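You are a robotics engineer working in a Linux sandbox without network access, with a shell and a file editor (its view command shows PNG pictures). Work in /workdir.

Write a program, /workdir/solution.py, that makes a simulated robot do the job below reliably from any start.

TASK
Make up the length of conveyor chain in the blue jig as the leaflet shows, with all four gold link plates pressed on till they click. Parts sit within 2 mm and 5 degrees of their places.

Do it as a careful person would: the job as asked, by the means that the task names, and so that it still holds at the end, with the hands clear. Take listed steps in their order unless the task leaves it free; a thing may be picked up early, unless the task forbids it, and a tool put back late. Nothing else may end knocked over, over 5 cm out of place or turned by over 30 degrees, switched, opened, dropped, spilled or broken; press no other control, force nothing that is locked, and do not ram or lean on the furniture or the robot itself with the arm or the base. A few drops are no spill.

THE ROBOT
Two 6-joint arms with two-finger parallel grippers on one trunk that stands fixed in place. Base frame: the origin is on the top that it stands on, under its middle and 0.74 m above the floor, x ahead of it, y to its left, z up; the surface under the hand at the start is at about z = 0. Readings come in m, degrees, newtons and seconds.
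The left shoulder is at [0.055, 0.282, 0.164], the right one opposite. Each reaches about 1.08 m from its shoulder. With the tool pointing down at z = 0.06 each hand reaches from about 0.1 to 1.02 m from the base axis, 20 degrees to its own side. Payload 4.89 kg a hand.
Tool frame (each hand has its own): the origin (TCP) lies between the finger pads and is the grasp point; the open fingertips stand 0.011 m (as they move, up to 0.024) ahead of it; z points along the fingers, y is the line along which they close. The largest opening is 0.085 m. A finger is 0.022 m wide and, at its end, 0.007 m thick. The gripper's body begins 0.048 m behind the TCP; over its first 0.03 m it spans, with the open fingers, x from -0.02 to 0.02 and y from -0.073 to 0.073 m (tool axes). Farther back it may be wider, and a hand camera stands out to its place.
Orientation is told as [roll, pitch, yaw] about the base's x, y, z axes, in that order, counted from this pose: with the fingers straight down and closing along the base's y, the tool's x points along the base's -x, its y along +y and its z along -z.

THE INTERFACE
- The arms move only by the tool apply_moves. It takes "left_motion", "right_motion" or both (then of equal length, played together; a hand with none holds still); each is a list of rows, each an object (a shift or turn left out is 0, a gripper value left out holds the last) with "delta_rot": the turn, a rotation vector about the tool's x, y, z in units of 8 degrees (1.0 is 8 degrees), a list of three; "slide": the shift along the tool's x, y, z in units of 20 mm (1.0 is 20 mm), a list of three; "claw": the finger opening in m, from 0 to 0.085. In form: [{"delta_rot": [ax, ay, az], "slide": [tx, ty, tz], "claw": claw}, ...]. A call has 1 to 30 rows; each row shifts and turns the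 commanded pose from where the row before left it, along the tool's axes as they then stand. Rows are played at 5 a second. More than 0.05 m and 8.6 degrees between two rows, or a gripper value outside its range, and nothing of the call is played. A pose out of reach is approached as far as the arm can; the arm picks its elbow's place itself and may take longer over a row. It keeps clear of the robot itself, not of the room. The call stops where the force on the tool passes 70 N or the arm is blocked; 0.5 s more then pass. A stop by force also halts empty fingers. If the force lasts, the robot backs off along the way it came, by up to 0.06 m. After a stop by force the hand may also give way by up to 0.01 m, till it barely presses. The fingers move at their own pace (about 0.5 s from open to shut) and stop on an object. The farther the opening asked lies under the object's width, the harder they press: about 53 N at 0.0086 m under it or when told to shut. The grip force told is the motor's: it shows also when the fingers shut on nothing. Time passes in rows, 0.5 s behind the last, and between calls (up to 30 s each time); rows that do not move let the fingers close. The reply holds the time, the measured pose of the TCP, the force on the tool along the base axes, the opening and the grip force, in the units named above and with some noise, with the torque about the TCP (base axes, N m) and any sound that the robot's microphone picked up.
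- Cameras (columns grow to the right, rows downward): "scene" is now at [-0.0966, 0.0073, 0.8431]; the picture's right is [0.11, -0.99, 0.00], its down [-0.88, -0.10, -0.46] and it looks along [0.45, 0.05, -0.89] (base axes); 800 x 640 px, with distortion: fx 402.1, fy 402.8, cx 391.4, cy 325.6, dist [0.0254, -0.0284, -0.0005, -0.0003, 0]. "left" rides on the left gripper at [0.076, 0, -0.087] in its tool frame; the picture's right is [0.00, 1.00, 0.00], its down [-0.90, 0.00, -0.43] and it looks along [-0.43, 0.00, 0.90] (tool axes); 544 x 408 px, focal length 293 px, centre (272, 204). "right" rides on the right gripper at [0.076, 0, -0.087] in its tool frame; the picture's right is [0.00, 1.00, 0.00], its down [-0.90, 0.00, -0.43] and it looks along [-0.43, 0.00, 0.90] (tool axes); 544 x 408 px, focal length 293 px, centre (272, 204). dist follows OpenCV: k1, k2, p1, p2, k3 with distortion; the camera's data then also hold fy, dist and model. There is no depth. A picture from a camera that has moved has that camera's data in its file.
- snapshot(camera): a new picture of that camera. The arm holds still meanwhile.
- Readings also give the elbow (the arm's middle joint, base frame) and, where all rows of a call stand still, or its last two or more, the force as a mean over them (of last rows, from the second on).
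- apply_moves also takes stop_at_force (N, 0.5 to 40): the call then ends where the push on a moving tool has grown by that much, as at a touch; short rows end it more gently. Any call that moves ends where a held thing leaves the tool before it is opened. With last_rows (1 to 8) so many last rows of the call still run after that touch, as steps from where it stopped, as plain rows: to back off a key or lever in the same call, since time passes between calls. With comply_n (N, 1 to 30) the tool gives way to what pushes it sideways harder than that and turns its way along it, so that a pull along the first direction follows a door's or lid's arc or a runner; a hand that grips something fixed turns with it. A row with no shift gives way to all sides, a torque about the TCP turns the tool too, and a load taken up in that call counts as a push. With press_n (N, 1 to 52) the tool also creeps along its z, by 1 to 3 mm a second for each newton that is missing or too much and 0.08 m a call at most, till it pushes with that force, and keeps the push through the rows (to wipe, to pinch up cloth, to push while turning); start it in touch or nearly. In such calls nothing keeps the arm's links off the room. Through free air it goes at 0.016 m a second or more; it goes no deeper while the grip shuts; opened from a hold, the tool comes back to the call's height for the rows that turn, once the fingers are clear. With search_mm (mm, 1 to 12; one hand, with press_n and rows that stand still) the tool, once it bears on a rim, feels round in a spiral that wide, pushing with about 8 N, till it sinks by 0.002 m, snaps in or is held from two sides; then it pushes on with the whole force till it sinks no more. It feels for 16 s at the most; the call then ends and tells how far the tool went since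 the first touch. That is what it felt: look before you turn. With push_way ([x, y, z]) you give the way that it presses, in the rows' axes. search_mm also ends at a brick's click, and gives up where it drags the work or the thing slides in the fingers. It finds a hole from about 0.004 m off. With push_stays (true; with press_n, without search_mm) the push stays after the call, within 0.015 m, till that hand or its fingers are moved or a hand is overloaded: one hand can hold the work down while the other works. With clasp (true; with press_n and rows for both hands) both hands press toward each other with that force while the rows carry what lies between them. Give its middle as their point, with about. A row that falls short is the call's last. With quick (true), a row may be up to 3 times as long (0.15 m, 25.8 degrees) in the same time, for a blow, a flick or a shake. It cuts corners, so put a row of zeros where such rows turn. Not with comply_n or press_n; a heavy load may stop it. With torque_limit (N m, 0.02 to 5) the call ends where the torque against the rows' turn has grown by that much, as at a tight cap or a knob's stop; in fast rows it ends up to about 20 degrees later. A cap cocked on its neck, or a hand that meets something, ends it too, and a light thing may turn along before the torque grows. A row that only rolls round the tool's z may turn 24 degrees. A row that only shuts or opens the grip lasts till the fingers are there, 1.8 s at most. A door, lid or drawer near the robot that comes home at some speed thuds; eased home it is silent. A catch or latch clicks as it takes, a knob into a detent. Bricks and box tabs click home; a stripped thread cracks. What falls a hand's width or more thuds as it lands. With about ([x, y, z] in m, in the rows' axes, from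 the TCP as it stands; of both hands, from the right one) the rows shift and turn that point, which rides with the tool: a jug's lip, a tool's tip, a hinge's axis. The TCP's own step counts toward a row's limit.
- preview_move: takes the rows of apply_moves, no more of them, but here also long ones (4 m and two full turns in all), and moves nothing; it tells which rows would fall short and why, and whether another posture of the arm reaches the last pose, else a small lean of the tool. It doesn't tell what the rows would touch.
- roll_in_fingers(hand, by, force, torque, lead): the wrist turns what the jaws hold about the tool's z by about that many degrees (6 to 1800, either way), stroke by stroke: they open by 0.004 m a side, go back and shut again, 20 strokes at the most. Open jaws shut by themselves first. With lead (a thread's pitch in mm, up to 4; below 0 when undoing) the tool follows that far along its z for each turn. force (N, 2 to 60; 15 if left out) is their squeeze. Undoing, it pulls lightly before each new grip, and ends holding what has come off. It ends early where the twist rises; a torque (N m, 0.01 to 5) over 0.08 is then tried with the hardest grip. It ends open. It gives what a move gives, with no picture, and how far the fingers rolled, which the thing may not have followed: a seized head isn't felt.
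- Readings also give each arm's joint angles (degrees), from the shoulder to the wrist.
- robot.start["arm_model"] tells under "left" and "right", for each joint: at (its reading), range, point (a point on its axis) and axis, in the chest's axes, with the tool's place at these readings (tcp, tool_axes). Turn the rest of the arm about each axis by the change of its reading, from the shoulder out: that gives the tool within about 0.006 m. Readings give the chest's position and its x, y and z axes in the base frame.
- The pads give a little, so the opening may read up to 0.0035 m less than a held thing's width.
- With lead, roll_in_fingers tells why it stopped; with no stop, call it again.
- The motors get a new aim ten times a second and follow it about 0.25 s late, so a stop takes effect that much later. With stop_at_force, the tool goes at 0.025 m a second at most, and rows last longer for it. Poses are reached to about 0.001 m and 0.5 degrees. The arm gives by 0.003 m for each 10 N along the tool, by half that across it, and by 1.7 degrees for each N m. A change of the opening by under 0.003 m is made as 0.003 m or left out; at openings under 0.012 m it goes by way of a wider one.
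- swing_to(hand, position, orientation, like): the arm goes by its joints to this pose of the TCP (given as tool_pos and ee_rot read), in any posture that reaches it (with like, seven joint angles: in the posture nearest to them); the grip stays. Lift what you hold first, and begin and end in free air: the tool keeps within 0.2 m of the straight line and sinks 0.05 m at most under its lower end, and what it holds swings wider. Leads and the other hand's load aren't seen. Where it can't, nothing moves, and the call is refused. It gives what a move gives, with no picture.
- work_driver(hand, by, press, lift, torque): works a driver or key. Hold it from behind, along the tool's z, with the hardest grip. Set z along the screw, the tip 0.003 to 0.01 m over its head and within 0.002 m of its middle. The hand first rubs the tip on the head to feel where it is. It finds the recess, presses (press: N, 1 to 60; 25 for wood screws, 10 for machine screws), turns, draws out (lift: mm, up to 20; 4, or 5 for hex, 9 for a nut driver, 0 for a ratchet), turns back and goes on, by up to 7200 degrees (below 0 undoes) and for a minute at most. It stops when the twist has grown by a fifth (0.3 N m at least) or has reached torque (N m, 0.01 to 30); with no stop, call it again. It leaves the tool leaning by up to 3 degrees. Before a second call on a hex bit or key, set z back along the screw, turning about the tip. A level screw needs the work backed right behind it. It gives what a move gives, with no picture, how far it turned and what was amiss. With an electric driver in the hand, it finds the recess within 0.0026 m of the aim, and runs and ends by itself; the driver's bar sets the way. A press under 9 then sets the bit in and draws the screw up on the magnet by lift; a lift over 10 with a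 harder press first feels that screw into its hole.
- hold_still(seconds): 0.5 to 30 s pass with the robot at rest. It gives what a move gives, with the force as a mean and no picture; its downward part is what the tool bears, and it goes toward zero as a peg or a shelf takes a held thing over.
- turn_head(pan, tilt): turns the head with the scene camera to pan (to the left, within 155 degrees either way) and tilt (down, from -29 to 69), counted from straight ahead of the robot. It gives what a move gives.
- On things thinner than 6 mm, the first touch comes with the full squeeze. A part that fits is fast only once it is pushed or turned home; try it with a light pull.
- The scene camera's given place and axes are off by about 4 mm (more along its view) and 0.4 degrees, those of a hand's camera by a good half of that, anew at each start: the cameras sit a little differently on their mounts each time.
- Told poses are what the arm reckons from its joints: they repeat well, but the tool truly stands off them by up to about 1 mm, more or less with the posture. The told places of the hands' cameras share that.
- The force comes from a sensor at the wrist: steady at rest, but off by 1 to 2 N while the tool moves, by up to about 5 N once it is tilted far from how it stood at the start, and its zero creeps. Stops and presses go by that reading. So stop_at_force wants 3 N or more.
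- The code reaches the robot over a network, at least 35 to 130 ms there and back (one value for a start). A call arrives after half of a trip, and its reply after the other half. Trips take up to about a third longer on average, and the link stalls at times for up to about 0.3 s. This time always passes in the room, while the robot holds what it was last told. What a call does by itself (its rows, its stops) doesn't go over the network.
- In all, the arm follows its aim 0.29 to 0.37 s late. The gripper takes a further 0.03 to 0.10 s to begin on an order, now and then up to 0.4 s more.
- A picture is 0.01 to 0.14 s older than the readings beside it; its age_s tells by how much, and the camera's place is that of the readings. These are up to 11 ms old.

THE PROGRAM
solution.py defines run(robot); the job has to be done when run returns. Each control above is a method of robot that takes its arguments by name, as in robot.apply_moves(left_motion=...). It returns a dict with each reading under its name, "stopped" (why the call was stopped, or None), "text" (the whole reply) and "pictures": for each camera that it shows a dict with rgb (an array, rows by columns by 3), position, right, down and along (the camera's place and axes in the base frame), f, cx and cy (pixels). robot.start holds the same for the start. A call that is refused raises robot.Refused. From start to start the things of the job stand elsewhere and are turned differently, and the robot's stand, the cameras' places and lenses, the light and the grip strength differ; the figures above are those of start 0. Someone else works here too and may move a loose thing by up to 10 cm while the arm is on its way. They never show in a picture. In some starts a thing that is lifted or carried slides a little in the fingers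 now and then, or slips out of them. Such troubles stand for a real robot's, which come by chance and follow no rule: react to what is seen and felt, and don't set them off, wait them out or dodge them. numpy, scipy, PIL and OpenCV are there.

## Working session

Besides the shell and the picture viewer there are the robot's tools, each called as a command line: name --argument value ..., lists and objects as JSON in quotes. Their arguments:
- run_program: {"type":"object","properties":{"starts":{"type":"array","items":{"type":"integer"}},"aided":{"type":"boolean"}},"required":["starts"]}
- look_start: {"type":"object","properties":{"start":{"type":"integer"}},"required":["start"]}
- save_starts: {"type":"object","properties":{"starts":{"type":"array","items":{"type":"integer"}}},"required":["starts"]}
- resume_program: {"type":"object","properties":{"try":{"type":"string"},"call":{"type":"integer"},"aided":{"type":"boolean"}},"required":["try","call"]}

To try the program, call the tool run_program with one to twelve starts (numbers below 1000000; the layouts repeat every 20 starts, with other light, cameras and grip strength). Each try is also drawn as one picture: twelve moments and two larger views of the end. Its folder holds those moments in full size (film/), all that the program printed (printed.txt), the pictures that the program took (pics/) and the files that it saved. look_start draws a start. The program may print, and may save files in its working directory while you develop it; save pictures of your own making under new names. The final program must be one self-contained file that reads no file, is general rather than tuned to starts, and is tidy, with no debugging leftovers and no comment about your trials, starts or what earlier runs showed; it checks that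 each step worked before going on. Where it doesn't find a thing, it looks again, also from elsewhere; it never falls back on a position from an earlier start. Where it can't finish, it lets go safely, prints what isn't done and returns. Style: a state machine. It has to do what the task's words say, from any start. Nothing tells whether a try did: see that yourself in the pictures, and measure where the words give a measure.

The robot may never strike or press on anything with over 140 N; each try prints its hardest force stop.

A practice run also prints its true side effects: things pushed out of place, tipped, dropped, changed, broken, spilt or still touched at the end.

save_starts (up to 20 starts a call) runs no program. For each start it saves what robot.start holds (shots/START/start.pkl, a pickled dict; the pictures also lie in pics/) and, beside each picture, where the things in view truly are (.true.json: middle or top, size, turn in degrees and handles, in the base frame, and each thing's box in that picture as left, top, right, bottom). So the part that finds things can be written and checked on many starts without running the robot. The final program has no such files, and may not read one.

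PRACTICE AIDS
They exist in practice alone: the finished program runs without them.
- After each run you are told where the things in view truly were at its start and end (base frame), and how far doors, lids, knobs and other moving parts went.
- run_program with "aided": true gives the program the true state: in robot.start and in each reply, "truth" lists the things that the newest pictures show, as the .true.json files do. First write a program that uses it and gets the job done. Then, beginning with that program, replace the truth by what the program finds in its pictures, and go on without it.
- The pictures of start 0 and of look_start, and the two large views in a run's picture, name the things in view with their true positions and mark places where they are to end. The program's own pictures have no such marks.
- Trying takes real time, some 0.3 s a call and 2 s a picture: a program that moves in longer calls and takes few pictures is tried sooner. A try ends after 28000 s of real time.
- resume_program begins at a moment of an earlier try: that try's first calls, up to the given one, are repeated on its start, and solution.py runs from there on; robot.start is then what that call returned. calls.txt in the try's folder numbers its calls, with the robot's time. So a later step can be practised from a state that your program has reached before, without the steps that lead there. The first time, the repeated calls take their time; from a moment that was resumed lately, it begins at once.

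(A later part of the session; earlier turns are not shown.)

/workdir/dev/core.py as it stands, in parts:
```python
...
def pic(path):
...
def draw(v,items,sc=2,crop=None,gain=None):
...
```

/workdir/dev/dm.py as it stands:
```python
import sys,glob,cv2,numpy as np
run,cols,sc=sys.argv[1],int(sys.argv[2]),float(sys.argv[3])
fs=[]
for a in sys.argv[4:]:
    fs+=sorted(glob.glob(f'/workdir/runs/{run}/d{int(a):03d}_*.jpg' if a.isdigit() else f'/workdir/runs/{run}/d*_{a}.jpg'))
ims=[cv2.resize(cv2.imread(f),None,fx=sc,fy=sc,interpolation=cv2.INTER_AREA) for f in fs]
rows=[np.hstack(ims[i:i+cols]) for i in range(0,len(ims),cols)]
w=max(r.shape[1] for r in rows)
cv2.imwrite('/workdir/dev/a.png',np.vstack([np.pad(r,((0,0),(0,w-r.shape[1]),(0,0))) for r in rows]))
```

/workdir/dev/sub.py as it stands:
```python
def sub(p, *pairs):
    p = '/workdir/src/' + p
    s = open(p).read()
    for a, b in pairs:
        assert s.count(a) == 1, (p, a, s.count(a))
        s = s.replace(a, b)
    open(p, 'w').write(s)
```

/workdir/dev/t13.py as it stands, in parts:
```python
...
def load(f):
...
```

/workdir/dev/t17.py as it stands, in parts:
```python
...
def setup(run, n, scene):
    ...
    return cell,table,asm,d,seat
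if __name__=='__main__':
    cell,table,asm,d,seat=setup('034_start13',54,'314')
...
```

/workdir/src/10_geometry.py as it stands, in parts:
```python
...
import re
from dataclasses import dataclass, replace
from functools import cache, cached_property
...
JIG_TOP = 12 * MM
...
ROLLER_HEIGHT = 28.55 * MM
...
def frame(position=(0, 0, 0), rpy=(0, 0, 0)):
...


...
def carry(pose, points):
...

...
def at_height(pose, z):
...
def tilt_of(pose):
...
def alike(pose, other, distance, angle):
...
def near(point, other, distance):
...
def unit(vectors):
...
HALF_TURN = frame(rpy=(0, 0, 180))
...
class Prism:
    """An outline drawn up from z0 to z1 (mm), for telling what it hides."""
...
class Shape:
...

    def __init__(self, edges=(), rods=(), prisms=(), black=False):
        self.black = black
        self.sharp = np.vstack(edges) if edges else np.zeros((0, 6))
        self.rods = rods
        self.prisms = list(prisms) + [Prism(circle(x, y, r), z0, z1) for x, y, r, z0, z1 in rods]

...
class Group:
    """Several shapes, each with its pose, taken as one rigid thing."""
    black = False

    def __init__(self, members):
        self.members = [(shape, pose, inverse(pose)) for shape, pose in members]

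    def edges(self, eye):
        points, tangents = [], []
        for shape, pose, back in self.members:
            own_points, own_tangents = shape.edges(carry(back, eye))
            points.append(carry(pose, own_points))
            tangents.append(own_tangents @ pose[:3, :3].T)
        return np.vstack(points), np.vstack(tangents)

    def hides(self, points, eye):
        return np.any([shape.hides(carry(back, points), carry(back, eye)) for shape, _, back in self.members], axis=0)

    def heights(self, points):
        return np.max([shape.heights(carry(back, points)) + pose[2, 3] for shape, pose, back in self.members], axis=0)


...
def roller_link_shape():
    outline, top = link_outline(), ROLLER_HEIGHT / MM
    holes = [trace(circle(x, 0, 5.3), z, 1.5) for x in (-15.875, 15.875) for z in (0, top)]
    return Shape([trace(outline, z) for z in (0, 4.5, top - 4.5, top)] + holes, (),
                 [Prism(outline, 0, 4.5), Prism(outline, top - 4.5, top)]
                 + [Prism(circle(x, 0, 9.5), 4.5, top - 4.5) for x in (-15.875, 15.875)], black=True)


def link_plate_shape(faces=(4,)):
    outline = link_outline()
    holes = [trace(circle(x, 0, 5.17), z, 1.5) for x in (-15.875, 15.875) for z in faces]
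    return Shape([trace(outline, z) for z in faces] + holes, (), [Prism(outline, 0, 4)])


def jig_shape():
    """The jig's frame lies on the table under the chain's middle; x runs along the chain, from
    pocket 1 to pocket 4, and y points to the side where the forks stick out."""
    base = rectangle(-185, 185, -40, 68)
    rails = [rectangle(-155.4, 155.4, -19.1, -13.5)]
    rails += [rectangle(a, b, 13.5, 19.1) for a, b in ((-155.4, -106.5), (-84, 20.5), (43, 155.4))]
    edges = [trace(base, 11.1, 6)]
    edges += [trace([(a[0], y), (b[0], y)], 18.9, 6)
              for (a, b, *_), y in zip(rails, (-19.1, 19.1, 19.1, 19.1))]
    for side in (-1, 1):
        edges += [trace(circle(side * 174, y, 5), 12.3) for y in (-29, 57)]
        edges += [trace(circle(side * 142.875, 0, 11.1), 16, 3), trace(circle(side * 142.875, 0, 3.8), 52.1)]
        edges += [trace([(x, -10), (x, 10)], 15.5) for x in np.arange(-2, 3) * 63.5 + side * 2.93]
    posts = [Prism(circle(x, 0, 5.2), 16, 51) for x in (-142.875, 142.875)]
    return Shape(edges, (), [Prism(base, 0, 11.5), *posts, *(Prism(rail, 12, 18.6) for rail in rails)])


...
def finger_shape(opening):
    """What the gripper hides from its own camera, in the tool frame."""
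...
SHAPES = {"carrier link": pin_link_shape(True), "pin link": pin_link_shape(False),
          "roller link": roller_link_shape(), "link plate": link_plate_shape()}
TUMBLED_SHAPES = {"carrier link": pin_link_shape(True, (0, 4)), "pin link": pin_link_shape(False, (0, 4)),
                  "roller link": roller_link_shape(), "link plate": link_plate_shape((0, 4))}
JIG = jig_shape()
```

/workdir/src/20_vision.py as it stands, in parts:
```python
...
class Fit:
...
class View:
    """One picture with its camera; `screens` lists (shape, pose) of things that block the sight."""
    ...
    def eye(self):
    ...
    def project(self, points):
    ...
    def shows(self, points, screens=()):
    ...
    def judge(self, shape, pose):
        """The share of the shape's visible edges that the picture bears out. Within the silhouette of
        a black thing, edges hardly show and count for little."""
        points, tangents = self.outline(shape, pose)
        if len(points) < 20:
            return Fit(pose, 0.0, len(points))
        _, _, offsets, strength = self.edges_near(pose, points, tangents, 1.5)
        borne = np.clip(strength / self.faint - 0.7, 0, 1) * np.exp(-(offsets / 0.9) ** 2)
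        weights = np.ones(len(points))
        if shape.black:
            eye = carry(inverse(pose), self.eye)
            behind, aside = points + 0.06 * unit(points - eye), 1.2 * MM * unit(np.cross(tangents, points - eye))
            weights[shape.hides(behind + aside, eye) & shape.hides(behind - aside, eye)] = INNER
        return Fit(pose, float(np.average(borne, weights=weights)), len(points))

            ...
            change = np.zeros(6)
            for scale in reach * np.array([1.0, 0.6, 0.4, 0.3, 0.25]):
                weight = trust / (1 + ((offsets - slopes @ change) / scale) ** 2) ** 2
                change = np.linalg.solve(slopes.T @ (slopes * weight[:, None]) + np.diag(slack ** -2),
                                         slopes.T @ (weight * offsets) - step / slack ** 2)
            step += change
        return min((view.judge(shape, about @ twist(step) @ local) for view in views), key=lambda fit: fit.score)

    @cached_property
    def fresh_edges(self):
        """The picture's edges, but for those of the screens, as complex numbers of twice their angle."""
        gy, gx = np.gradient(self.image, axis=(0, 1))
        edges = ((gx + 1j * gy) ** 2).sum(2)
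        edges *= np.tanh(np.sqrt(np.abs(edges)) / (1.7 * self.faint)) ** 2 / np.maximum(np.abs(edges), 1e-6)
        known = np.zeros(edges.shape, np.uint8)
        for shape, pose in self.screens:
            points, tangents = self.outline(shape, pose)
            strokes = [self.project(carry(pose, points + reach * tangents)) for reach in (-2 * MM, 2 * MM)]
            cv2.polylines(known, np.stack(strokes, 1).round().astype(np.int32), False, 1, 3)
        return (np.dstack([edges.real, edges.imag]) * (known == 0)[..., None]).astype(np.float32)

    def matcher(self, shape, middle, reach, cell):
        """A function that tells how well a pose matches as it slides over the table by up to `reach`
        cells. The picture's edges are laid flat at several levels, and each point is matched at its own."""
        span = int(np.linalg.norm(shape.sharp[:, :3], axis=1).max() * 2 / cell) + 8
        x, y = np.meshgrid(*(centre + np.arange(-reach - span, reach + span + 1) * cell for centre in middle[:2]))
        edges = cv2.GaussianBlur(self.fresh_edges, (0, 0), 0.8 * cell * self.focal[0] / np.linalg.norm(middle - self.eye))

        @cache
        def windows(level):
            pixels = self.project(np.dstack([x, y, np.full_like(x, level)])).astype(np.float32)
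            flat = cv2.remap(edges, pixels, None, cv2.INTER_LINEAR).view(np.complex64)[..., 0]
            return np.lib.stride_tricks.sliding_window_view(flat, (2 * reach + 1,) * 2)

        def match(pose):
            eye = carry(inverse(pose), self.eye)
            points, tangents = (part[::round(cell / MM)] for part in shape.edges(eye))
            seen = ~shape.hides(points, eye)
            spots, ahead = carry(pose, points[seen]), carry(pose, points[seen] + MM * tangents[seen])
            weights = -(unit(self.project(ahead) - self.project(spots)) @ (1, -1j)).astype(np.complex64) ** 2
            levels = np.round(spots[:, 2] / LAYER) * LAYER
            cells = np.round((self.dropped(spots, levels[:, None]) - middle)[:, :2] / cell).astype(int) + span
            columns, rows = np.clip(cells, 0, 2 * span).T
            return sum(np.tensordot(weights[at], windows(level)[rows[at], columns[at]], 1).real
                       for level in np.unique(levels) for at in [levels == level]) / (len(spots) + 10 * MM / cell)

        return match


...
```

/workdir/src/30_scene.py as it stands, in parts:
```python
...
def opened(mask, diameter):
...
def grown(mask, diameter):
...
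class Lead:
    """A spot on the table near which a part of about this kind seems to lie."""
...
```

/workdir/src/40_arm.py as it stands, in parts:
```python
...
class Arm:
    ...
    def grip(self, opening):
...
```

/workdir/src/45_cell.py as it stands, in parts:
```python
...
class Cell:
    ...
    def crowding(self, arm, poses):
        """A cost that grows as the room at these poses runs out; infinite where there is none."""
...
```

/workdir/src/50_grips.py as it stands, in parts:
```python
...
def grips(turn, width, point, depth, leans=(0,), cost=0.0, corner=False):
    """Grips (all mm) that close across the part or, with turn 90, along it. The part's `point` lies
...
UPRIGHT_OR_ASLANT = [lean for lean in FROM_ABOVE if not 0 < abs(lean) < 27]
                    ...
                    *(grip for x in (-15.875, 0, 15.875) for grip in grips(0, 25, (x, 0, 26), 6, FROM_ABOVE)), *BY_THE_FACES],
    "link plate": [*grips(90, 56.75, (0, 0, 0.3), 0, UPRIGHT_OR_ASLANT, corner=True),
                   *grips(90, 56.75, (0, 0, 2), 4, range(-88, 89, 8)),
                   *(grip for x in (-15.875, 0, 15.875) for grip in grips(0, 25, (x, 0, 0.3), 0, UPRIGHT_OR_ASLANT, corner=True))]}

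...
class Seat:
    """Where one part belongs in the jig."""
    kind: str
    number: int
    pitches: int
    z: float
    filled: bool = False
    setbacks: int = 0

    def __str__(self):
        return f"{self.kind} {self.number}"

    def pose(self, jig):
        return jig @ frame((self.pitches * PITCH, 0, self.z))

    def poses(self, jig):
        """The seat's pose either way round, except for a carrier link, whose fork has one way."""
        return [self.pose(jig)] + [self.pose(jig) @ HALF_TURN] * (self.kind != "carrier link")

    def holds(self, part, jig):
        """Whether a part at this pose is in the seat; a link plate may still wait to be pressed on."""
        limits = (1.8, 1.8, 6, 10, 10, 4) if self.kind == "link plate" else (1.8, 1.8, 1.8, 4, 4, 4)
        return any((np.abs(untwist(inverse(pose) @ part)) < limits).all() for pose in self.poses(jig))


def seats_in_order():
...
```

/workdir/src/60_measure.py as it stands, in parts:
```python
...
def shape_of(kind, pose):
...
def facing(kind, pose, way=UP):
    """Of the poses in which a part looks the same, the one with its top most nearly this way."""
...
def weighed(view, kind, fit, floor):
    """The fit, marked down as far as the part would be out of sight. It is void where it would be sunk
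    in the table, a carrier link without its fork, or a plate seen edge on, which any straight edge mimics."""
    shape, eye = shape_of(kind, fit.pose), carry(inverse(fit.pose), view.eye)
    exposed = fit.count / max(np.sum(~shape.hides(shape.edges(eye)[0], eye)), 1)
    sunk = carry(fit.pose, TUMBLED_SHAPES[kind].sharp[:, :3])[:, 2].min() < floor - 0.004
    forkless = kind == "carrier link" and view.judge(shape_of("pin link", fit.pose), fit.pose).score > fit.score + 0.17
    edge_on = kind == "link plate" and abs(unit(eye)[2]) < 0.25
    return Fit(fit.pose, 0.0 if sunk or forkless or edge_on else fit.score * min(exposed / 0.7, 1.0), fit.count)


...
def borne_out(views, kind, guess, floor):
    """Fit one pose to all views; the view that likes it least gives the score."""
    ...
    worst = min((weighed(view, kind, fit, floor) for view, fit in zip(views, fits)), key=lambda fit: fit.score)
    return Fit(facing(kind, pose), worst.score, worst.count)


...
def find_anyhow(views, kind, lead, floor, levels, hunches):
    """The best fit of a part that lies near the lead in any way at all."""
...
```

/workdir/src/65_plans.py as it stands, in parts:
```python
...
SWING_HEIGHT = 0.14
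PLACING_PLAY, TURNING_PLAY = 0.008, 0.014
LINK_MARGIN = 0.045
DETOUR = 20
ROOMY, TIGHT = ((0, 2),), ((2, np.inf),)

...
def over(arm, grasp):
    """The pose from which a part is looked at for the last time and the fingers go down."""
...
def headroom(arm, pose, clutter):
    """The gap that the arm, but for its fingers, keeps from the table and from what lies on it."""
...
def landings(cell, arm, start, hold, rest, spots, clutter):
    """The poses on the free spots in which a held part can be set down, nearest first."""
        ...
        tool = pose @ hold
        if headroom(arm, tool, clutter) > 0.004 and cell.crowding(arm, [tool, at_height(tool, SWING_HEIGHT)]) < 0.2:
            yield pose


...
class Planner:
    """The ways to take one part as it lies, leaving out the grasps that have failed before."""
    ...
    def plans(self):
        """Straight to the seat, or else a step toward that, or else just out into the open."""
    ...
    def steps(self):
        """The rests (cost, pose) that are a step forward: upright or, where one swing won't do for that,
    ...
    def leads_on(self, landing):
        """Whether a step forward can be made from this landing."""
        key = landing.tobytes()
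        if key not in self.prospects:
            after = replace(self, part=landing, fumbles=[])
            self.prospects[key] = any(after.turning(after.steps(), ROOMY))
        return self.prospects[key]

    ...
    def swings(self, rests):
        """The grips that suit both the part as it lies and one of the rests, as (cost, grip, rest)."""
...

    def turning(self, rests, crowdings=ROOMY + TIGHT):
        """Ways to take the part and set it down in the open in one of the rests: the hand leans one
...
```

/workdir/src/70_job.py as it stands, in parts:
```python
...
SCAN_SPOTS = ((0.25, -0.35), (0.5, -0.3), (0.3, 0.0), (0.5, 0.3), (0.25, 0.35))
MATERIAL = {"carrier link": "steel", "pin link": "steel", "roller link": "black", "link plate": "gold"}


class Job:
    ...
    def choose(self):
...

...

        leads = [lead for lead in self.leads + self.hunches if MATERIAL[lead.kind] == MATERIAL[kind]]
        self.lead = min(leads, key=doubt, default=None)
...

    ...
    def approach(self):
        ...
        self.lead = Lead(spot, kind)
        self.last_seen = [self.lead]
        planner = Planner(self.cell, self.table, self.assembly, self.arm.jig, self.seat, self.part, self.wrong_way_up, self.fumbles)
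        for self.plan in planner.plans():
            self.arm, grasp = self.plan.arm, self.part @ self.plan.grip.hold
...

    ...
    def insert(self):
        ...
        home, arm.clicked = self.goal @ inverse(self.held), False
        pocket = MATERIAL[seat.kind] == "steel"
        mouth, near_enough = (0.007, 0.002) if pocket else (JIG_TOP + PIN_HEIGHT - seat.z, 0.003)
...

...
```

```bash
cd /workdir; F='grep -v "seat off\|seat score\|jig score\|^calib\|^\[(\|survey"'; eval $F runs/036_start13/log.txt | awk '/DROP link plate/{f=1} f' | grep -v "^\[\|locate score" | awk '!/search score/ || !(n++%2)' | cut -c1-150 | head -90
```

```text
  DROP link plate 1 [95.53  7.43 62.  ] 0
link plate 1: test drop
LOST at [ 267.5 -105.4   85.4] 990.9
  truth [([0.279, -0.107, 0.033], 16.0, 51)] fit mid [ 260.14 -104.4    46.04]
  #94 search score 0.38 n 96 at [ 260.67 -104.4    44.11] yaw -91.0 tilt 15.5 
link plate 1: it does not lie where it seemed to
  truth [([0.279, -0.107, 0.033], 16.0, 51)] fit mid [ 259.93 -105.01   49.25]
  #97 search score 0.39 n 116 at [ 259.91 -104.99   47.25] yaw -90.9 tilt 0.6 
link plate 1: it does not lie where it seemed to
  truth [([0.279, -0.107, 0.033], 16.0, 51)] fit mid [ 260.03 -104.84   46.07]
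  #100 search score 0.35 n 99 at [ 259.83 -105.01   44.09] yaw 88.7 tilt 7.6 
link plate 1: it does not lie where it seemed to
  grip 0.1 left 0.023 0 None
  #103 approach score 0.97 n 116 at [ 417.62 -103.98   14.34] yaw 172.8 tilt 0.0 [ 0.2  -0.23  0.03  0.   -0.01 -0.03]
  gripped 0.0215 57.7 [-1.03 -0.39 -0.09 -0.01 -0.11 -0.29]
  #104 held score 0.88 n 96 at [259.71  84.8   62.39] yaw 89.9 tilt 0.3 [-0.23 -0.03 -0.14  0.    0.03  0.02]
  mouth [-0.57  0.48 -0.21 -0.28  0.13] down [-0.21  0.28  2.02] [2.3 0.4 0.2]
  touched [-0.06 -0.29 -2.09 -0.21  0.21 -0.1 ] [1.7 0.2 0.7]
  ! 1200.4 ['snap']  [260.7  84.9  73.2] 0.0126
  pressed [1] [-0.16  0.51 -0.59  0.09  0.01 -0.  ] [-5.3  7.9 39. ] 0.0126 13.500000000000012
  grip 0.1 left 0.023 0 None
  #107 approach score 0.96 n 116 at [432.61  16.13  14.28] yaw 172.9 tilt 0.0 [ 0.01 -0.11  0.04 -0.   -0.01 -0.08]
  gripped 0.0215 57.8 [-0.27  0.2  -0.04  0.3  -0.01  0.17]
  DROP link plate 2 [421.51 234.55  79.52] 48
link plate 2: test drop
LOST at [ 488.7 -413.9   97.8] 1230.4
  grip 0.0 right 0.023 0 None
  #109 approach score 0.94 n 116 at [ 470.42 -409.29   -0.46] yaw -1.2 tilt 0.0 [ 0.    0.19  0.01  0.   -0.01 -0.15]
  gripped 0.0215 57.5 [ 0.23  0.38 -0.48 -0.1  -0.1   0.06]
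  #110 held score 0.89 n 96 at [260.07  22.06  62.99] yaw 89.8 tilt 0.4 [ 0.07  0.04 -0.54 -0.01 -0.18 -0.1 ]
  mouth [-0.14  0.01  0.04 -0.07 -0.29] down [ 0.28 -0.16 -0.09] [-2.1  0.6  5.2]
  touched [ 0.05 -0.26 -0.49  0.05 -0.09  0.09] [-1.   2.   1.5]
  pressed [0] [-0.25 -0.67 -0.29  0.15 -0.09  0.19] [-6.4 -9.6 50.9] 0.0126 18.800000000000026
link plate 2: it has not clicked
  grip 40.0 right 0.025 0 (array([ 0.24,  0.3 , -0.  ]), 0, 0)
  #112 approach score 0.91 n 99 at [260.44  22.19  44.06] yaw 89.6 tilt 0.2 [ 0.14 -0.28  0.19  0.   -0.04 -0.43]
  gripped 0.0237 57.9 [ 0.37 -0.42  1.27  0.05 -0.15  0.16]
  landed [-0.37 -1.1  -0.17 -0.1  -0.    0.1 ] [-1.1  1.3  2. ]
link plate 2: set down, to be taken anew
  grip 10.1 right 0.0568 63 (array([0.43, 0.45, 0.01]), 106, 43)
  #114 approach score 0.98 n 116 at [242.49 300.89  -0.33] yaw 91.0 tilt 0.0 [ 0.45  0.46  0.11  0.   -0.   -0.03]
  gripped 0.0366 0.7 [ 0.12  0.25 -2.91  0.1   0.1  -0.01]
link plate 2: the fingers did not get hold of it
  grip 10.1 left 0.0568 63 (array([0.39, 0.34, 0.01]), 106, 43)
  #116 approach score 0.97 n 116 at [227.43 306.17  -0.46] yaw 106.4 tilt 0.0 [-0.09 -0.66  0.01 -0.    0.   -0.19]
  gripped 0.0348 2.5 [ 0.43 -0.3  -2.8   0.01  0.79 -0.  ]
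link plate 2: the fingers did not get hold of it
  grip 10.1 right 0.0568 63 (array([0.38, 0.34, 0.01]), 106, 43)
  #118 approach score 0.97 n 116 at [198.78 298.05  -0.38] yaw 108.4 tilt 0.0 [-0.16 -0.03  0.   -0.   -0.    0.08]
  gripped 0.0374 0.0 [ 0.18  0.12 -2.47 -0.25  0.2   0.07]
link plate 2: the fingers did not get hold of it
  grip 10.1 right 0.0568 63 (array([0.43, 0.45, 0.01]), 106, 43)
  #120 approach score 0.98 n 116 at [183.71 293.22  -0.39] yaw 109.3 tilt 0.0 [0.12 0.21 0.03 0.   0.   0.02]
  gripped 0.0363 0.1 [ 0.66 -0.07 -1.98 -0.16  0.09  0.05]
link plate 2: the fingers did not get hold of it
  grip 6.7 right 0.025 63 (array([0.34, 0.37, 0.03]), 121, 58)
  #122 approach score 0.98 n 116 at [151.9  289.76  -0.29] yaw 171.1 tilt 0.0 [ 0.17  0.05  0.12 -0.   -0.02  0.05]
  gripped 0.0237 58.5 [-0.28 -0.11 -0.58 -0.02  0.07  0.  ]
  landed [ 0.23 -0.35  0.27  0.2  -0.   -0.  ] [0.2 3.2 4.8]
link plate 2: set down, to be taken anew
  grip 0.0 right 0.023 0 None
  #124 approach score 0.98 n 116 at [352.11 358.6   -0.43] yaw 137.2 tilt 0.0 [-0.24 -0.31 -0.06  0.    0.01 -0.01]
  gripped 0.0215 57.7 [-0.35 -0.07 -0.05 -0.1  -0.01  0.15]
  #125 held score 0.89 n 96 at [260.17  21.96  63.63] yaw 89.5 tilt 0.5 [ 0.07  0.05 -0.5  -0.01 -0.19 -0.13]
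  mouth [ 0.19 -0.19  0.15 -0.11  0.02] down [ 0.17 -0.47  0.92] [-1.1  0.7  7.9]
  touched [-0.37  0.17 -1.85 -0.06 -0.02 -0.15] [-0.4  2.2  2.1]
  ! 1604.8 ['snap']  [260.4  23.   73. ] 0.0118
  pressed [1] [-0.48 -0.24 -0.45  0.04 -0.02 -0.15] [-3.9 -2.8 22.7] 0.0118 7.600000000000009
  grip 0.1 right 0.023 0 None
  #128 approach score 0.98 n 116 at [424.98 -49.05  13.81] yaw 172.8 tilt 0.0 [-0.25 -0.04  0.09 -0.    0.    0.06]
  gripped 0.0215 57.0 [ 0.25  0.52 -0.01 -0.09  0.    0.09]
  #129 held score 0.93 n 96 at [259.53 -42.45  62.34] yaw -89.9 tilt 0.4 [ 0.04 -0.03 -0.49  0.03  0.2  -0.01]
  mouth [-0.21 -0.48  0.15 -0.17  0.07] down [-0.14  0.05  1.26] [-2.8 -0.7 16.1]
  touched [ 0.3  -0.01 -1.89  0.02 -0.23 -0.08] [-0.7  2.   2.6]
  ! 1653.4 ['snap']  [260.5 -41.7  73.1] 0.0118
  pressed [1] [ 0.2  -0.21 -0.69  0.22  0.07 -0.08] [-5.1 -5.5 38.1] 0.0118 13.800000000000006
  truth [([0.279, -0.107, 0.033], 16.0, 51), ([0.26, -0.041, 0.047], 90.0, 0)] fit mid [ 259.83 -105.17   45.52]
  #132 search score 0.43 n 103 at [ 259.95 -104.86   43.55] yaw -89.8 tilt 9.7 
link plate 4: it does not lie where it seemed to
  truth [([0.279, -0.107, 0.033], 16.0, 51), ([0.261, 0.022, 0.047], -90.0, 0), ([0.26, -0.041, 0.047], 90.0, 0), ([0.26, 0.086, 0.047], -90.0, 0)] fi
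  #135 search score 0.28 n 54 at [231.65 -13.69  11.44] yaw -85.8 tilt 10.0 
link plate 4: it does not lie where it seemed to
  truth [([0.261, 0.022, 0.047], -90.0, 0), ([0.26, 0.086, 0.047], -90.0, 0)] fit mid [303.84 169.39   2.86]
  #138 search score 0.20 n 29 at [303.68 169.3    0.87] yaw 1.7 tilt 5.2 
link plate 4: it does not lie where it seemed to
  truth [([0.279, -0.107, 0.033], 16.0, 51), ([0.26, -0.041, 0.047], 90.0, 0)] fit mid [354.91 -60.94  16.83]
  #141 search score 0.33 n 152 at [353.27 -61.25  15.74] yaw 114.5 tilt 56.9 
link plate 4: it does not lie where it seemed to
  truth [([0.279, -0.107, 0.033], 16.0, 51), ([0.261, 0.022, 0.047], -90.0, 0), ([0.26, -0.041, 0.047], 90.0, 0), ([0.26, 0.086, 0.047], -90.0, 0)] fi
  #144 search score 0.41 n 116 at [228.54  -1.83  14.85] yaw -90.4 tilt 1.4 
```

```bash
cd /workdir; python dev/dm.py 036_start13 3 0.8 94 95 97 98 100 101; cat > dev/t19.py <<'E'
exec(open('/workdir/dev/t17.py').read().split("if __name__")[0])
fs=sorted(glob.glob('/workdir/runs/036_start2/pics/*scene.png')); print([f[-13:-10] for f in fs])
for n in (69,73):
    cell,table,asm,d,seat=setup('036_start2',n,fs[-1][-13:-10])
    part=facing(seat.kind,d['fit'][0]); 
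    for flip in (np.eye(4),frame((0,0,ROLLER_HEIGHT),(180,0,0))@HALF_TURN):
        P=Planner(cell,table,asm,d['jig'],seat,part@flip,False,[])
        print(P.part[:3,3],P.part[:3,2],P.up,np.array(table.free_spots).round(2).tolist())
        for c,g,r in sorted(P.swings(P.steps()),key=lambda s:s[0])[:6]:
            t=P.part@g.hold
            print(round(c,1),g.width,round(180-tilt_of(t)),[(round(headroom(a,t,P.clutter)*1e3),round(float(cell.crowding(a,[over(a,t),t])),1),len(list(islice(landings(cell,a,t,g.hold,r,table.free_spots,P.clutter),3)))) for a in cell.arms])
E
python dev/t19.py
```

```text
['000', '012', '089', '111', '129', '184', '202', '217', '233', '284', '364', '441']
[ 0.18 -0.2   0.01] [-0.39 -0.92  0.  ] [-0.01  1.    0.  ] [[0.48, -0.5], [0.37, -0.44], [0.43, 0.47], [0.47, -0.38], [0.15, 0.19], [0.31, 0.47], [0.27, -0.37], [0.55, 0.43]]
3.0 0.05675 46 [(-124, inf, 3), (12, inf, 3)]
3.0 0.05675 46 [(-124, inf, 3), (42, inf, 3)]
3.2 0.05675 38 [(-140, inf, 3), (31, inf, 3)]
3.2 0.05675 38 [(-140, inf, 3), (49, inf, 3)]
3.5 0.05675 30 [(-128, inf, 3), (49, inf, 3)]
3.5 0.05675 54 [(-55, inf, 3), (27, inf, 3)]
[ 0.17 -0.23  0.01] [ 0.39  0.92 -0.  ] [ 0.01  1.   -0.  ] [[0.48, -0.5], [0.37, -0.44], [0.43, 0.47], [0.47, -0.38], [0.15, 0.19], [0.31, 0.47], [0.27, -0.37], [0.55, 0.43]]
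3.0 0.05675 46 [(1, 0.0, 3), (1, 0.0, 3)]
3.0 0.05675 46 [(0, 0.0, 3), (0, 0.0, 3)]
3.2 0.05675 38 [(7, 0.0, 3), (7, 0.0, 3)]
3.2 0.05675 38 [(9, 0.0, 3), (9, 0.0, 3)]
3.5 0.05675 30 [(16, 0.0, 3), (16, 0.0, 3)]
3.6 0.05675 54 [(-6, 0.0, 3), (-26, 0.0, 3)]
[ 0.29 -0.36  0.01] [-0.71 -0.7   0.  ] [-0.02  1.    0.  ] [[0.48, -0.5], [0.37, -0.44], [0.43, 0.47], [0.47, -0.38], [0.15, 0.19], [0.31, 0.47], [0.27, -0.37], [0.55, 0.43]]
3.2 0.05675 46 [(-75, inf, 3), (13, inf, 3)]
3.2 0.05675 46 [(-75, inf, 3), (41, inf, 3)]
3.3 0.05675 38 [(-80, inf, 3), (32, inf, 3)]
3.3 0.05675 38 [(-80, inf, 3), (49, inf, 3)]
3.5 0.05675 30 [(-91, inf, 3), (50, inf, 3)]
3.7 0.05675 54 [(-60, inf, 3), (28, inf, 3)]
[ 0.27 -0.38  0.01] [ 0.71  0.7  -0.  ] [ 0.02  1.   -0.  ] [[0.48, -0.5], [0.37, -0.44], [0.43, 0.47], [0.47, -0.38], [0.15, 0.19], [0.31, 0.47], [0.27, -0.37], [0.55, 0.43]]
3.2 0.05675 46 [(12, 0.0, 3), (12, 0.0, 3)]
3.2 0.05675 46 [(-19, 0.0, 3), (-19, 0.0, 3)]
3.3 0.05675 38 [(-7, 0.0, 3), (-7, 0.0, 3)]
3.3 0.05675 38 [(24, 0.0, 3), (24, 0.0, 3)]
3.5 0.05675 30 [(10, 0.0, 3), (10, 0.0, 3)]
3.7 0.05675 54 [(-1, 0.0, 3), (-1, 0.0, 3)]
```

View /workdir/dev/a.png

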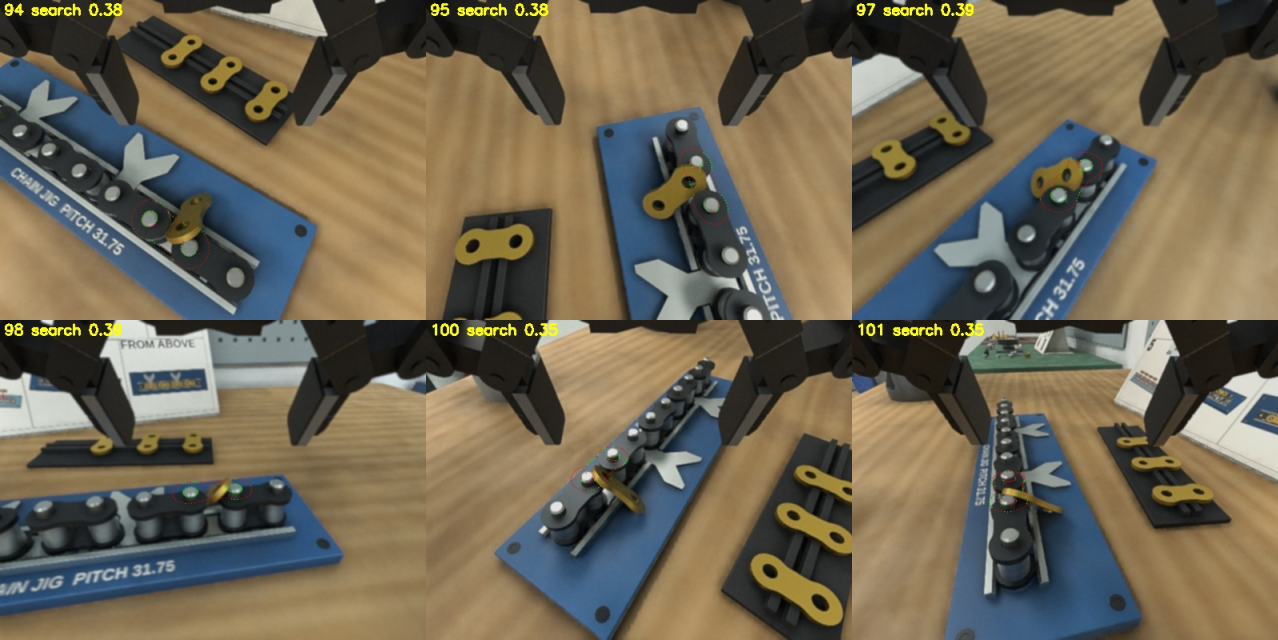

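```bash
cd /workdir; cat > dev/t19.py <<'E'
exec(open('/workdir/dev/t17.py').read().split("if __name__")[0])
cell,table,asm,d,seat=setup('036_start2',73,'441')
part=facing(seat.kind,d['fit'][0]); 
P=Planner(cell,table,asm,d['jig'],seat,part,False,[])
for p in islice(P.plans(),2):
    print(p.cost,p.arm.hand,p.landing[:3,3],p.landing[:3,2])
    a=replace(P,part=p.landing)
    for q in islice(a.turning(a.steps(),ROOMY),2):
        t=a.part@q.grip.hold
        print('   ',q.cost,q.arm.hand,q.grip.width,t[:3,2],cell.crowding(q.arm,[over(q.arm,t),t]))
# colours
for f in sorted(glob.glob('/workdir/runs/02[56]*')):
    L=open(f+'/log.txt').read()
    ps=sorted(glob.glob(f+'/pics/*_left.png')+glob.glob(f+'/pics/*_right.png'))
    out=[]
    for p in (ps[-3],ps[-6]):
        v=View(pic(p)); r,g,b=np.log(v.image+6).transpose(2,0,1); y=g-b
        h,e=np.histogram(y,np.arange(-1,1.6,.05)); h=np.convolve(h,[1,2,1],'same')
        out.append([round(float(e[i]+.025),2) for i in range(1,len(h)-1) if h[i]>h[i-1] and h[i]>=h[i+1] and h[i]>1500])
    print(f[-8:],out)
E
python dev/t19.py
```

```text
3.9 left [0.15 0.19 0.  ] [0. 0. 1.]
    0.0 right 0.025 [-0. -0. -1.] 0.0
    0.0 right 0.025 [ 0.  0. -1.] 0.0
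40.06093605257184 left [ 0.28 -0.36  0.01] [-0.71 -0.71  0.  ]
    3.9 left 0.05675 [ 0.26  0.26 -0.93] 0.6130852499681262
_start11 [[-0.22, 0.03, 0.33, 0.78], [-0.22, 0.03, 0.33, 0.83]]
_start12 [[-0.27, 0.08, 0.38, 0.68, 0.83], [-0.27, 0.08, 0.38, 0.68, 0.83]]
5_start6 [[-0.22, 0.13, 0.43, 0.88], [-0.17, 0.13, 0.43, 0.88]]
5_start7 [[-0.17, 0.13, 0.43, 0.93], [-0.17, 0.13, 0.48, 0.93]]
5_start8 [[-0.27, 0.08, 0.38, 0.83], [-0.27, 0.08, 0.38, 0.68, 0.83]]
5_start9 [[-0.17, 0.13, 0.43, 0.68, 0.93], [-0.17, 0.13, 0.43, 0.63, 0.93]]
_start13 [[-0.22, 0.08, 0.38, 0.63, 0.83], [-0.22, 0.08, 0.38, 0.68, 0.83]]
_start15 [[-0.27, 0.03, 0.38, 0.83], [-0.27, 0.03, 0.38, 0.83]]
_start16 [[-0.27, 0.08, 0.38, 0.73], [-0.27, 0.08, 0.38, 0.83]]
_start17 [[-0.22, 0.08, 0.38, 0.88], [-0.22, 0.08, 0.43, 0.73, 0.88]]
_start18 [[-0.22, 0.08, 0.33, 0.63, 0.83], [-0.27, 0.08, 0.38, 0.83]]
_start19 [[-0.22, 0.08, 0.38, 0.88], [-0.22, 0.08, 0.38, 0.88]]
_start21 [[-0.32, 0.08, 0.38, 0.83], [-0.32, 0.03, 0.38, 0.83]]
_start22 [[-0.27, 0.03, 0.33, 0.78], [-0.27, 0.03, 0.33, 0.78]]
_start23 [[-0.27, 0.03, 0.33, 0.83], [-0.27, 0.03, 0.33, 0.53, 0.78]]
_start25 [[-0.27, 0.08, 0.33, 0.83], [-0.27, 0.03, 0.33, 0.63, 0.83]]
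_start40 [[-0.22, 0.08, 0.38, 0.83], [-0.22, 0.08, 0.38, 0.83]]
```

```bash
cd /workdir/dev; grep -n "black\|MATERIAL" ../src/*.py | cut -c1-170; python - <<'E'
from sub import sub
sub('10_geometry.py',
('def __init__(self, edges=(), rods=(), prisms=(), black=False):\n        self.black = black','def __init__(self, edges=(), rods=(), prisms=(), colour="steel"):\n        self.colour = colour'),
('    black = False\n','    colour = "mixed"\n'),
('for x in (-15.875, 15.875)], black=True)','for x in (-15.875, 15.875)], "black")'),
('+ holes, (), [Prism(outline, 0, 4)])','+ holes, (), [Prism(outline, 0, 4)], "gold")'),
('*(Prism(rail, 12, 18.6) for rail in rails)])','*(Prism(rail, 12, 18.6) for rail in rails)], "mixed")'))
sub('20_vision.py',
('if shape.black:','if shape.colour == "black":'),
('''    @cached_property
    def fresh_edges(self):''','''    @cached_property
    def gold(self):
        """Where the picture is yellower than wood ever is, and just round that."""
        _, green, blue = cv2.split(self.image + 6)
        return grown(opened(green > 1.73 * blue, 3), 5)

    def gold_share(self, points):
        """How many of those points that are in sight look gold."""
        columns, rows = self.project(points[self.shows(points)]).round().astype(int).T
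        return self.gold[rows, columns].sum() / max(len(rows), 1)

    @cached_property
    def fresh_edges(self):'''),
('''        edges = cv2.GaussianBlur(self.fresh_edges, (0, 0), 0.8''','''        edges = self.fresh_edges * np.float32(0.25 + 0.75 * self.gold[..., None] if shape.colour == "gold" else 1)
        edges = cv2.GaussianBlur(edges, (0, 0), 0.8'''))
sub('60_measure.py',
('''It is void where it would be sunk
    in the table, a carrier link without its fork, or a plate seen edge on, which any straight edge mimics."""''','''It is void where it would be
    sunk in the table or would be a carrier link without its fork."""'''),
('''    edge_on = kind == "link plate" and abs(unit(eye)[2]) < 0.25
''',''),(' or edge_on',''),
('''    return Fit(facing(kind, pose), worst.score, worst.count)''','''    off_colour = kind == "link plate" and min(view.gold_share(carry(pose, SHAPES[kind].sharp[:, :3])) for view in views) < 0.6
    return Fit(facing(kind, pose), 0.0 if off_colour else worst.score, worst.count)'''))
sub('70_job.py',
('MATERIAL = {"carrier link": "steel", "pin link": "steel", "roller link": "black", "link plate": "gold"}\n',''),
('MATERIAL[lead.kind] == MATERIAL[kind]','SHAPES[lead.kind].colour == SHAPES[kind].colour'),
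('pocket = MATERIAL[seat.kind] == "steel"','pocket = seat.z == JIG_TOP'),
('''        self.last_seen = [self.lead]
''','''        self.last_seen = [self.lead]
        self.seat.trodden.append(self.part)
'''))
sub('50_grips.py',
('''    setbacks: int = 0
''','''    setbacks: int = 0
    trodden: list = field(default_factory=list)
'''),
('"""Where one part belongs in the jig."""','"""Where one part belongs in the jig; `trodden` lists the poses in which that part has been found."""'),
('''    "link plate": [*grips(90, 56.75, (0, 0, 0.3), 0, UPRIGHT_OR_ASLANT, corner=True),
                   *grips(90, 56.75, (0, 0, 2), 4, range(-88, 89, 8)),
''','''    "link plate": [*(grip for turn, width in ((90, 56.75), (70, 54.8), (110, 54.8)) for grip in grips(turn, width, (0, 0, 0.3), 0)),
                   *grips(90, 56.75, (0, 0, 2), 4, range(-88, 89, 8)),
'''))
sub('10_geometry.py',('from dataclasses import dataclass, replace','from dataclasses import dataclass, field, replace'))
sub('65_plans.py',
('PLACING_PLAY, TURNING_PLAY = 0.008, 0.014','PLACING_PLAY, TURNING_PLAY = 0.008, 0.011'),
('ROOMY, TIGHT = ((0, 2),), ((2, np.inf),)','UNHINDERED = 0.2'),
('at_height(tool, SWING_HEIGHT)]) < 0.2:','at_height(tool, SWING_HEIGHT)]) < UNHINDERED:'),
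('''        """Whether a step forward can be made from this landing."""
''','''        """Whether this landing is a new one, from which a step forward is easily made."""
        if any(alike(landing, pose, 0.06, 30) for pose in self.seat.trodden):
            return False
'''),
('after.turning(after.steps(), ROOMY)','after.turning(after.steps(), [(0, UNHINDERED)])'),
('def turning(self, rests, crowdings=ROOMY + TIGHT):','def turning(self, rests, crowdings=((0, 2), (2, np.inf))):'))
E
cd ..; cat > dev/t20.py <<'E'
exec(open('/workdir/dev/t17.py').read().split("if __name__")[0])
import time
def views_of(d,asm):
    vs=[]
    for p,pose,tool in d['views']:
        v=View(p,[(asm,d['jig']),(finger_shape(.085),tool)]); v.pose,v.tool=pose,tool; vs.append(v)
    return vs
def run_case(f,plan=False):
    d=pickle.load(open(f,'rb')); seats=seats_in_order()
    asm=Group([(JIG,np.eye(4))]+[(SHAPES[s.kind],s.pose(np.eye(4))) for s,x in zip(seats,d['filled']) if x])
    t=time.time(); kind=d['kind']; lead=Lead(d['lead'][0],kind,0,d['lead'][1])
    fit=find_anyhow(views_of(d,asm),kind,lead,d['jig'][2,3],(0,.016,.032,.046)[:4 if d['by'] else 2],d['hunches'])
    mid=carry(fit.pose,np.mean([g(TUMBLED_SHAPES[kind].sharp[:,:3],0) for g in (np.min,np.max)],0))
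    seated=[s.pose(d['jig'])[:2,3] for s,x in zip(seats,d['filled']) if x and s.kind==kind]
    tr=[x['centre'] for x in d['truth'] or [] if x['name']==kind and np.abs(np.subtract(x['centre'][:2],lead.spot)).max()<lead.radius and not any(near(x['centre'][:2],s,.003) for s in seated)]
    ok=any(near(mid,c,.004) for c in tr)
    return d,fit,bool(tr),ok,time.time()-t
if __name__=='__main__':
  for f in sys.argv[2:]:
    d=pickle.load(open(f,'rb'))
    if d['kind'].startswith(sys.argv[1]) and d['truth']:
        d,fit,there,ok,t=run_case(f)
        print(f[5:].replace('start','').replace('.pkl',''),'there' if there else '-','OK' if ok else 'x',f"{fit.score:.2f} was {d['fit'][1]:.2f} {t:.0f}s",end=' | ',flush=True)
E
(timeout 560 python dev/t20.py link runs/036_start13/s*.pkl > /tmp/o1 2>&1 &  timeout 560 python dev/t20.py link runs/031*/s*.pkl runs/030*/s*.pkl > /tmp/o2 2>&1; wait); cat /tmp/o1; echo; cat /tmp/o2
```

```text
../src/10_geometry.py:165:    def __init__(self, edges=(), rods=(), prisms=(), black=False):
../src/10_geometry.py:166:        self.black = black
../src/10_geometry.py:199:    black = False
../src/10_geometry.py:231:                 + [Prism(circle(x, 0, 9.5), 4.5, top - 4.5) for x in (-15.875, 15.875)], black=True)
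../src/20_vision.py:98:        a black thing, edges hardly show and count for little."""
../src/20_vision.py:105:        if shape.black:
../src/70_job.py:11:MATERIAL = {"carrier link": "steel", "pin link": "steel", "roller link": "black", "link plate": "gold"}
../src/70_job.py:176:        leads = [lead for lead in self.leads + self.hunches if MATERIAL[lead.kind] == MATERIAL[kind]]
../src/70_job.py:300:        pocket = MATERIAL[seat.kind] == "steel"
036_13/s094 there OK 0.86 was 0.38 13s | 036_13/s097 there x 0.34 was 0.39 101s | 036_13/s100 there OK 0.37 was 0.35 73s | 036_13/s132 there x 0.42 was 0.43 90s | 036_13/s135 - x 0.75 was 0.28 134s | 036_13/s138 - x 0.00 was 0.20 99s | 
031_1/s012 there OK 0.96 was 0.96 3s | 031_1/s016 there OK 0.84 was 0.84 6s | 031_1/s023 - x 0.00 was 0.30 93s | 031_1/s026 there OK 0.80 was 0.80 2s | 031_1/s030 there OK 0.88 was 0.88 3s | 031_1/s040 - x 0.00 was 0.47 89s | 031_1/s043 there OK 0.96 was 0.96 4s | 031_1/s047 - x 0.24 was 0.79 84s | 031_1/s051 there x 0.00 was 0.35 123s | 031_1/s054 - x 0.00 was 0.42 93s | 
```

```bash
cd /workdir; cat > dev/t21.py <<'E'
exec(open('/workdir/dev/t20.py').read().split("if __name__")[0])
ims=[]
for f in sys.argv[2:]:
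    d,fit,there,ok,t=run_case(f); seats=seats_in_order()
    asm=Group([(JIG,np.eye(4))]+[(SHAPES[s.kind],s.pose(np.eye(4))) for s,x in zip(seats,d['filled']) if x])
    print(f,fit.score,fit.pose[:3,3]*1000,tilt_of(fit.pose),d['lead'],[(x['centre'],x['tilt']) for x in d['truth'] if x['name']==d['kind']])
    ims.append(np.hstack([draw(v,[(shape_of(d['kind'],fit.pose),fit.pose)],sc=1) for v in views_of(d,asm)]))
cv2.imwrite(sys.argv[1],np.vstack(ims))
E
(python dev/t21.py /tmp/a1.png runs/036_start13/s135.pkl & python dev/t21.py /tmp/a2.png runs/031_start1/s051.pkl; wait); python -c "
import cv2,numpy as np
cv2.imwrite('/workdir/dev/a.png',np.vstack([cv2.imread('/tmp/a1.png'),cv2.imread('/tmp/a2.png')]))"
```

```text
Traceback (most recent call last):
Traceback (most recent call last):
  File "/workdir/dev/t21.py", line 1, in <module>
    exec(open('/workdir/dev/t20.py').read().split("if __name__")[0])
    ~~~~^^^^^^^^^^^^^^^^^^^^^^^^^^^^^^^^^^^^^^^^^^^^^^^^^^^^^^^^^^^^
  File "<string>", line 1
    exec(open('/workdir/dev/t17.py').read().split("
                                                  ^
SyntaxError: unterminated string literal (detected at line 1)
  File "/workdir/dev/t21.py", line 1, in <module>
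    exec(open('/workdir/dev/t20.py').read().split("if __name__")[0])
    ~~~~^^^^^^^^^^^^^^^^^^^^^^^^^^^^^^^^^^^^^^^^^^^^^^^^^^^^^^^^^^^^
  File "<string>", line 1
    exec(open('/workdir/dev/t17.py').read().split("
                                                  ^
SyntaxError: unterminated string literal (detected at line 1)
[ WARN:0@0.008] global loadsave.cpp:275 findDecoder imread_('/tmp/a1.png'): can't open/read file: check file path/integrity
[ WARN:0@0.008] global loadsave.cpp:275 findDecoder imread_('/tmp/a2.png'): can't open/read file: check file path/integrity
Traceback (most recent call last):
  File "<string>", line 3, in <module>
    cv2.imwrite('/workdir/dev/a.png',np.vstack([cv2.imread('/tmp/a1.png'),cv2.imread('/tmp/a2.png')]))
    ~~~~~~~~~~~^^^^^^^^^^^^^^^^^^^^^^^^^^^^^^^^^^^^^^^^^^^^^^^^^^^^^^^^^^^^^^^^^^^^^^^^^^^^^^^^^^^^^^^
cv2.error: OpenCV(4.12.0) :-1: error: (-5:Bad argument) in function 'imwrite'
> Overload resolution failed:
>  - img data type = object is not supported
>  - Expected Ptr<cv::UMat> for argument 'img'
```

View /workdir/dev/a.png

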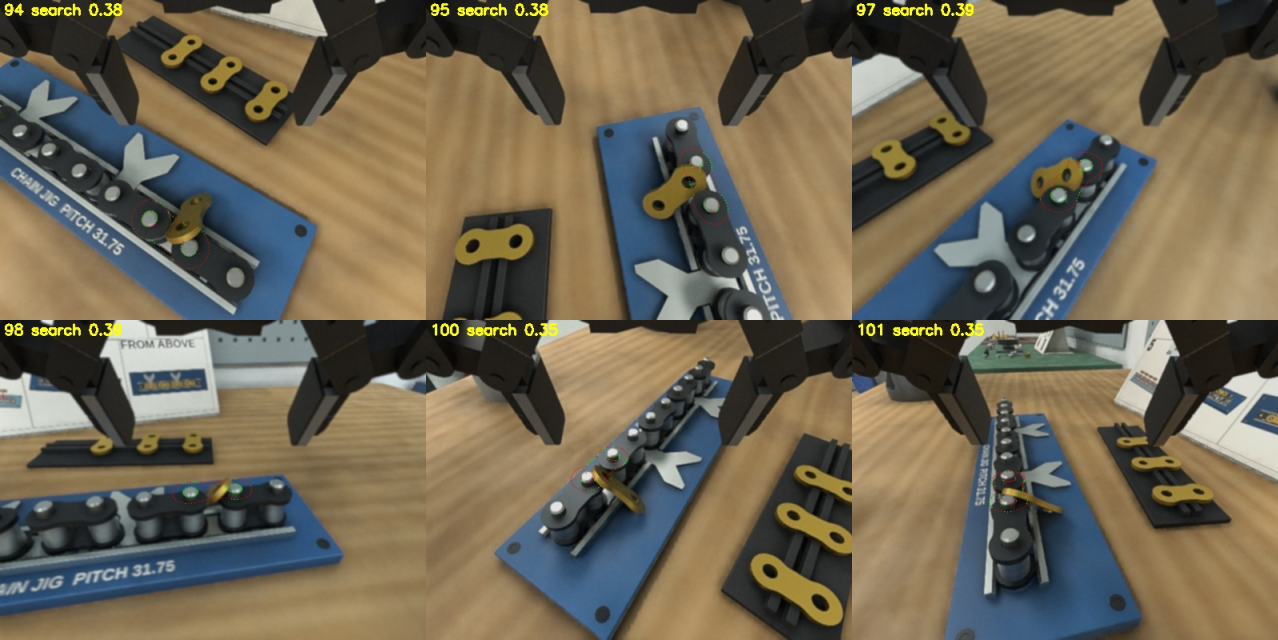

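```bash
cd /workdir; sed -i 's/\.split("if __name__")\[0\]/.rsplit("if __name__",1)[0]/' dev/t21.py; (python dev/t21.py /tmp/a1.png runs/036_start13/s135.pkl & python dev/t21.py /tmp/a2.png runs/031_start1/s051.pkl; wait); python -c "
import cv2,numpy as np
cv2.imwrite('/workdir/dev/a.png',np.vstack([cv2.imread('/tmp/a1.png'),cv2.imread('/tmp/a2.png')]))"
```

```text
runs/031_start1/s051.pkl 0.0 [0. 0. 0.] 0.0 (array([0.32, 0.04]), 0.08) [([0.31, 0.135, 0.047], 0), ([0.336, 0.023, 0.02], 10), ([0.31, 0.072, 0.047], 0), ([0.31, 0.008, 0.047], 0)]
runs/036_start13/s135.pkl 0.7504802710560062 [260.78  22.18  45.23] 0.20099913228650207 (array([ 0.28, -0.01]), 0.08) [([0.279, -0.107, 0.033], 51), ([0.261, 0.022, 0.047], 0), ([0.26, -0.041, 0.047], 0), ([0.26, 0.086, 0.047], 0)]
```

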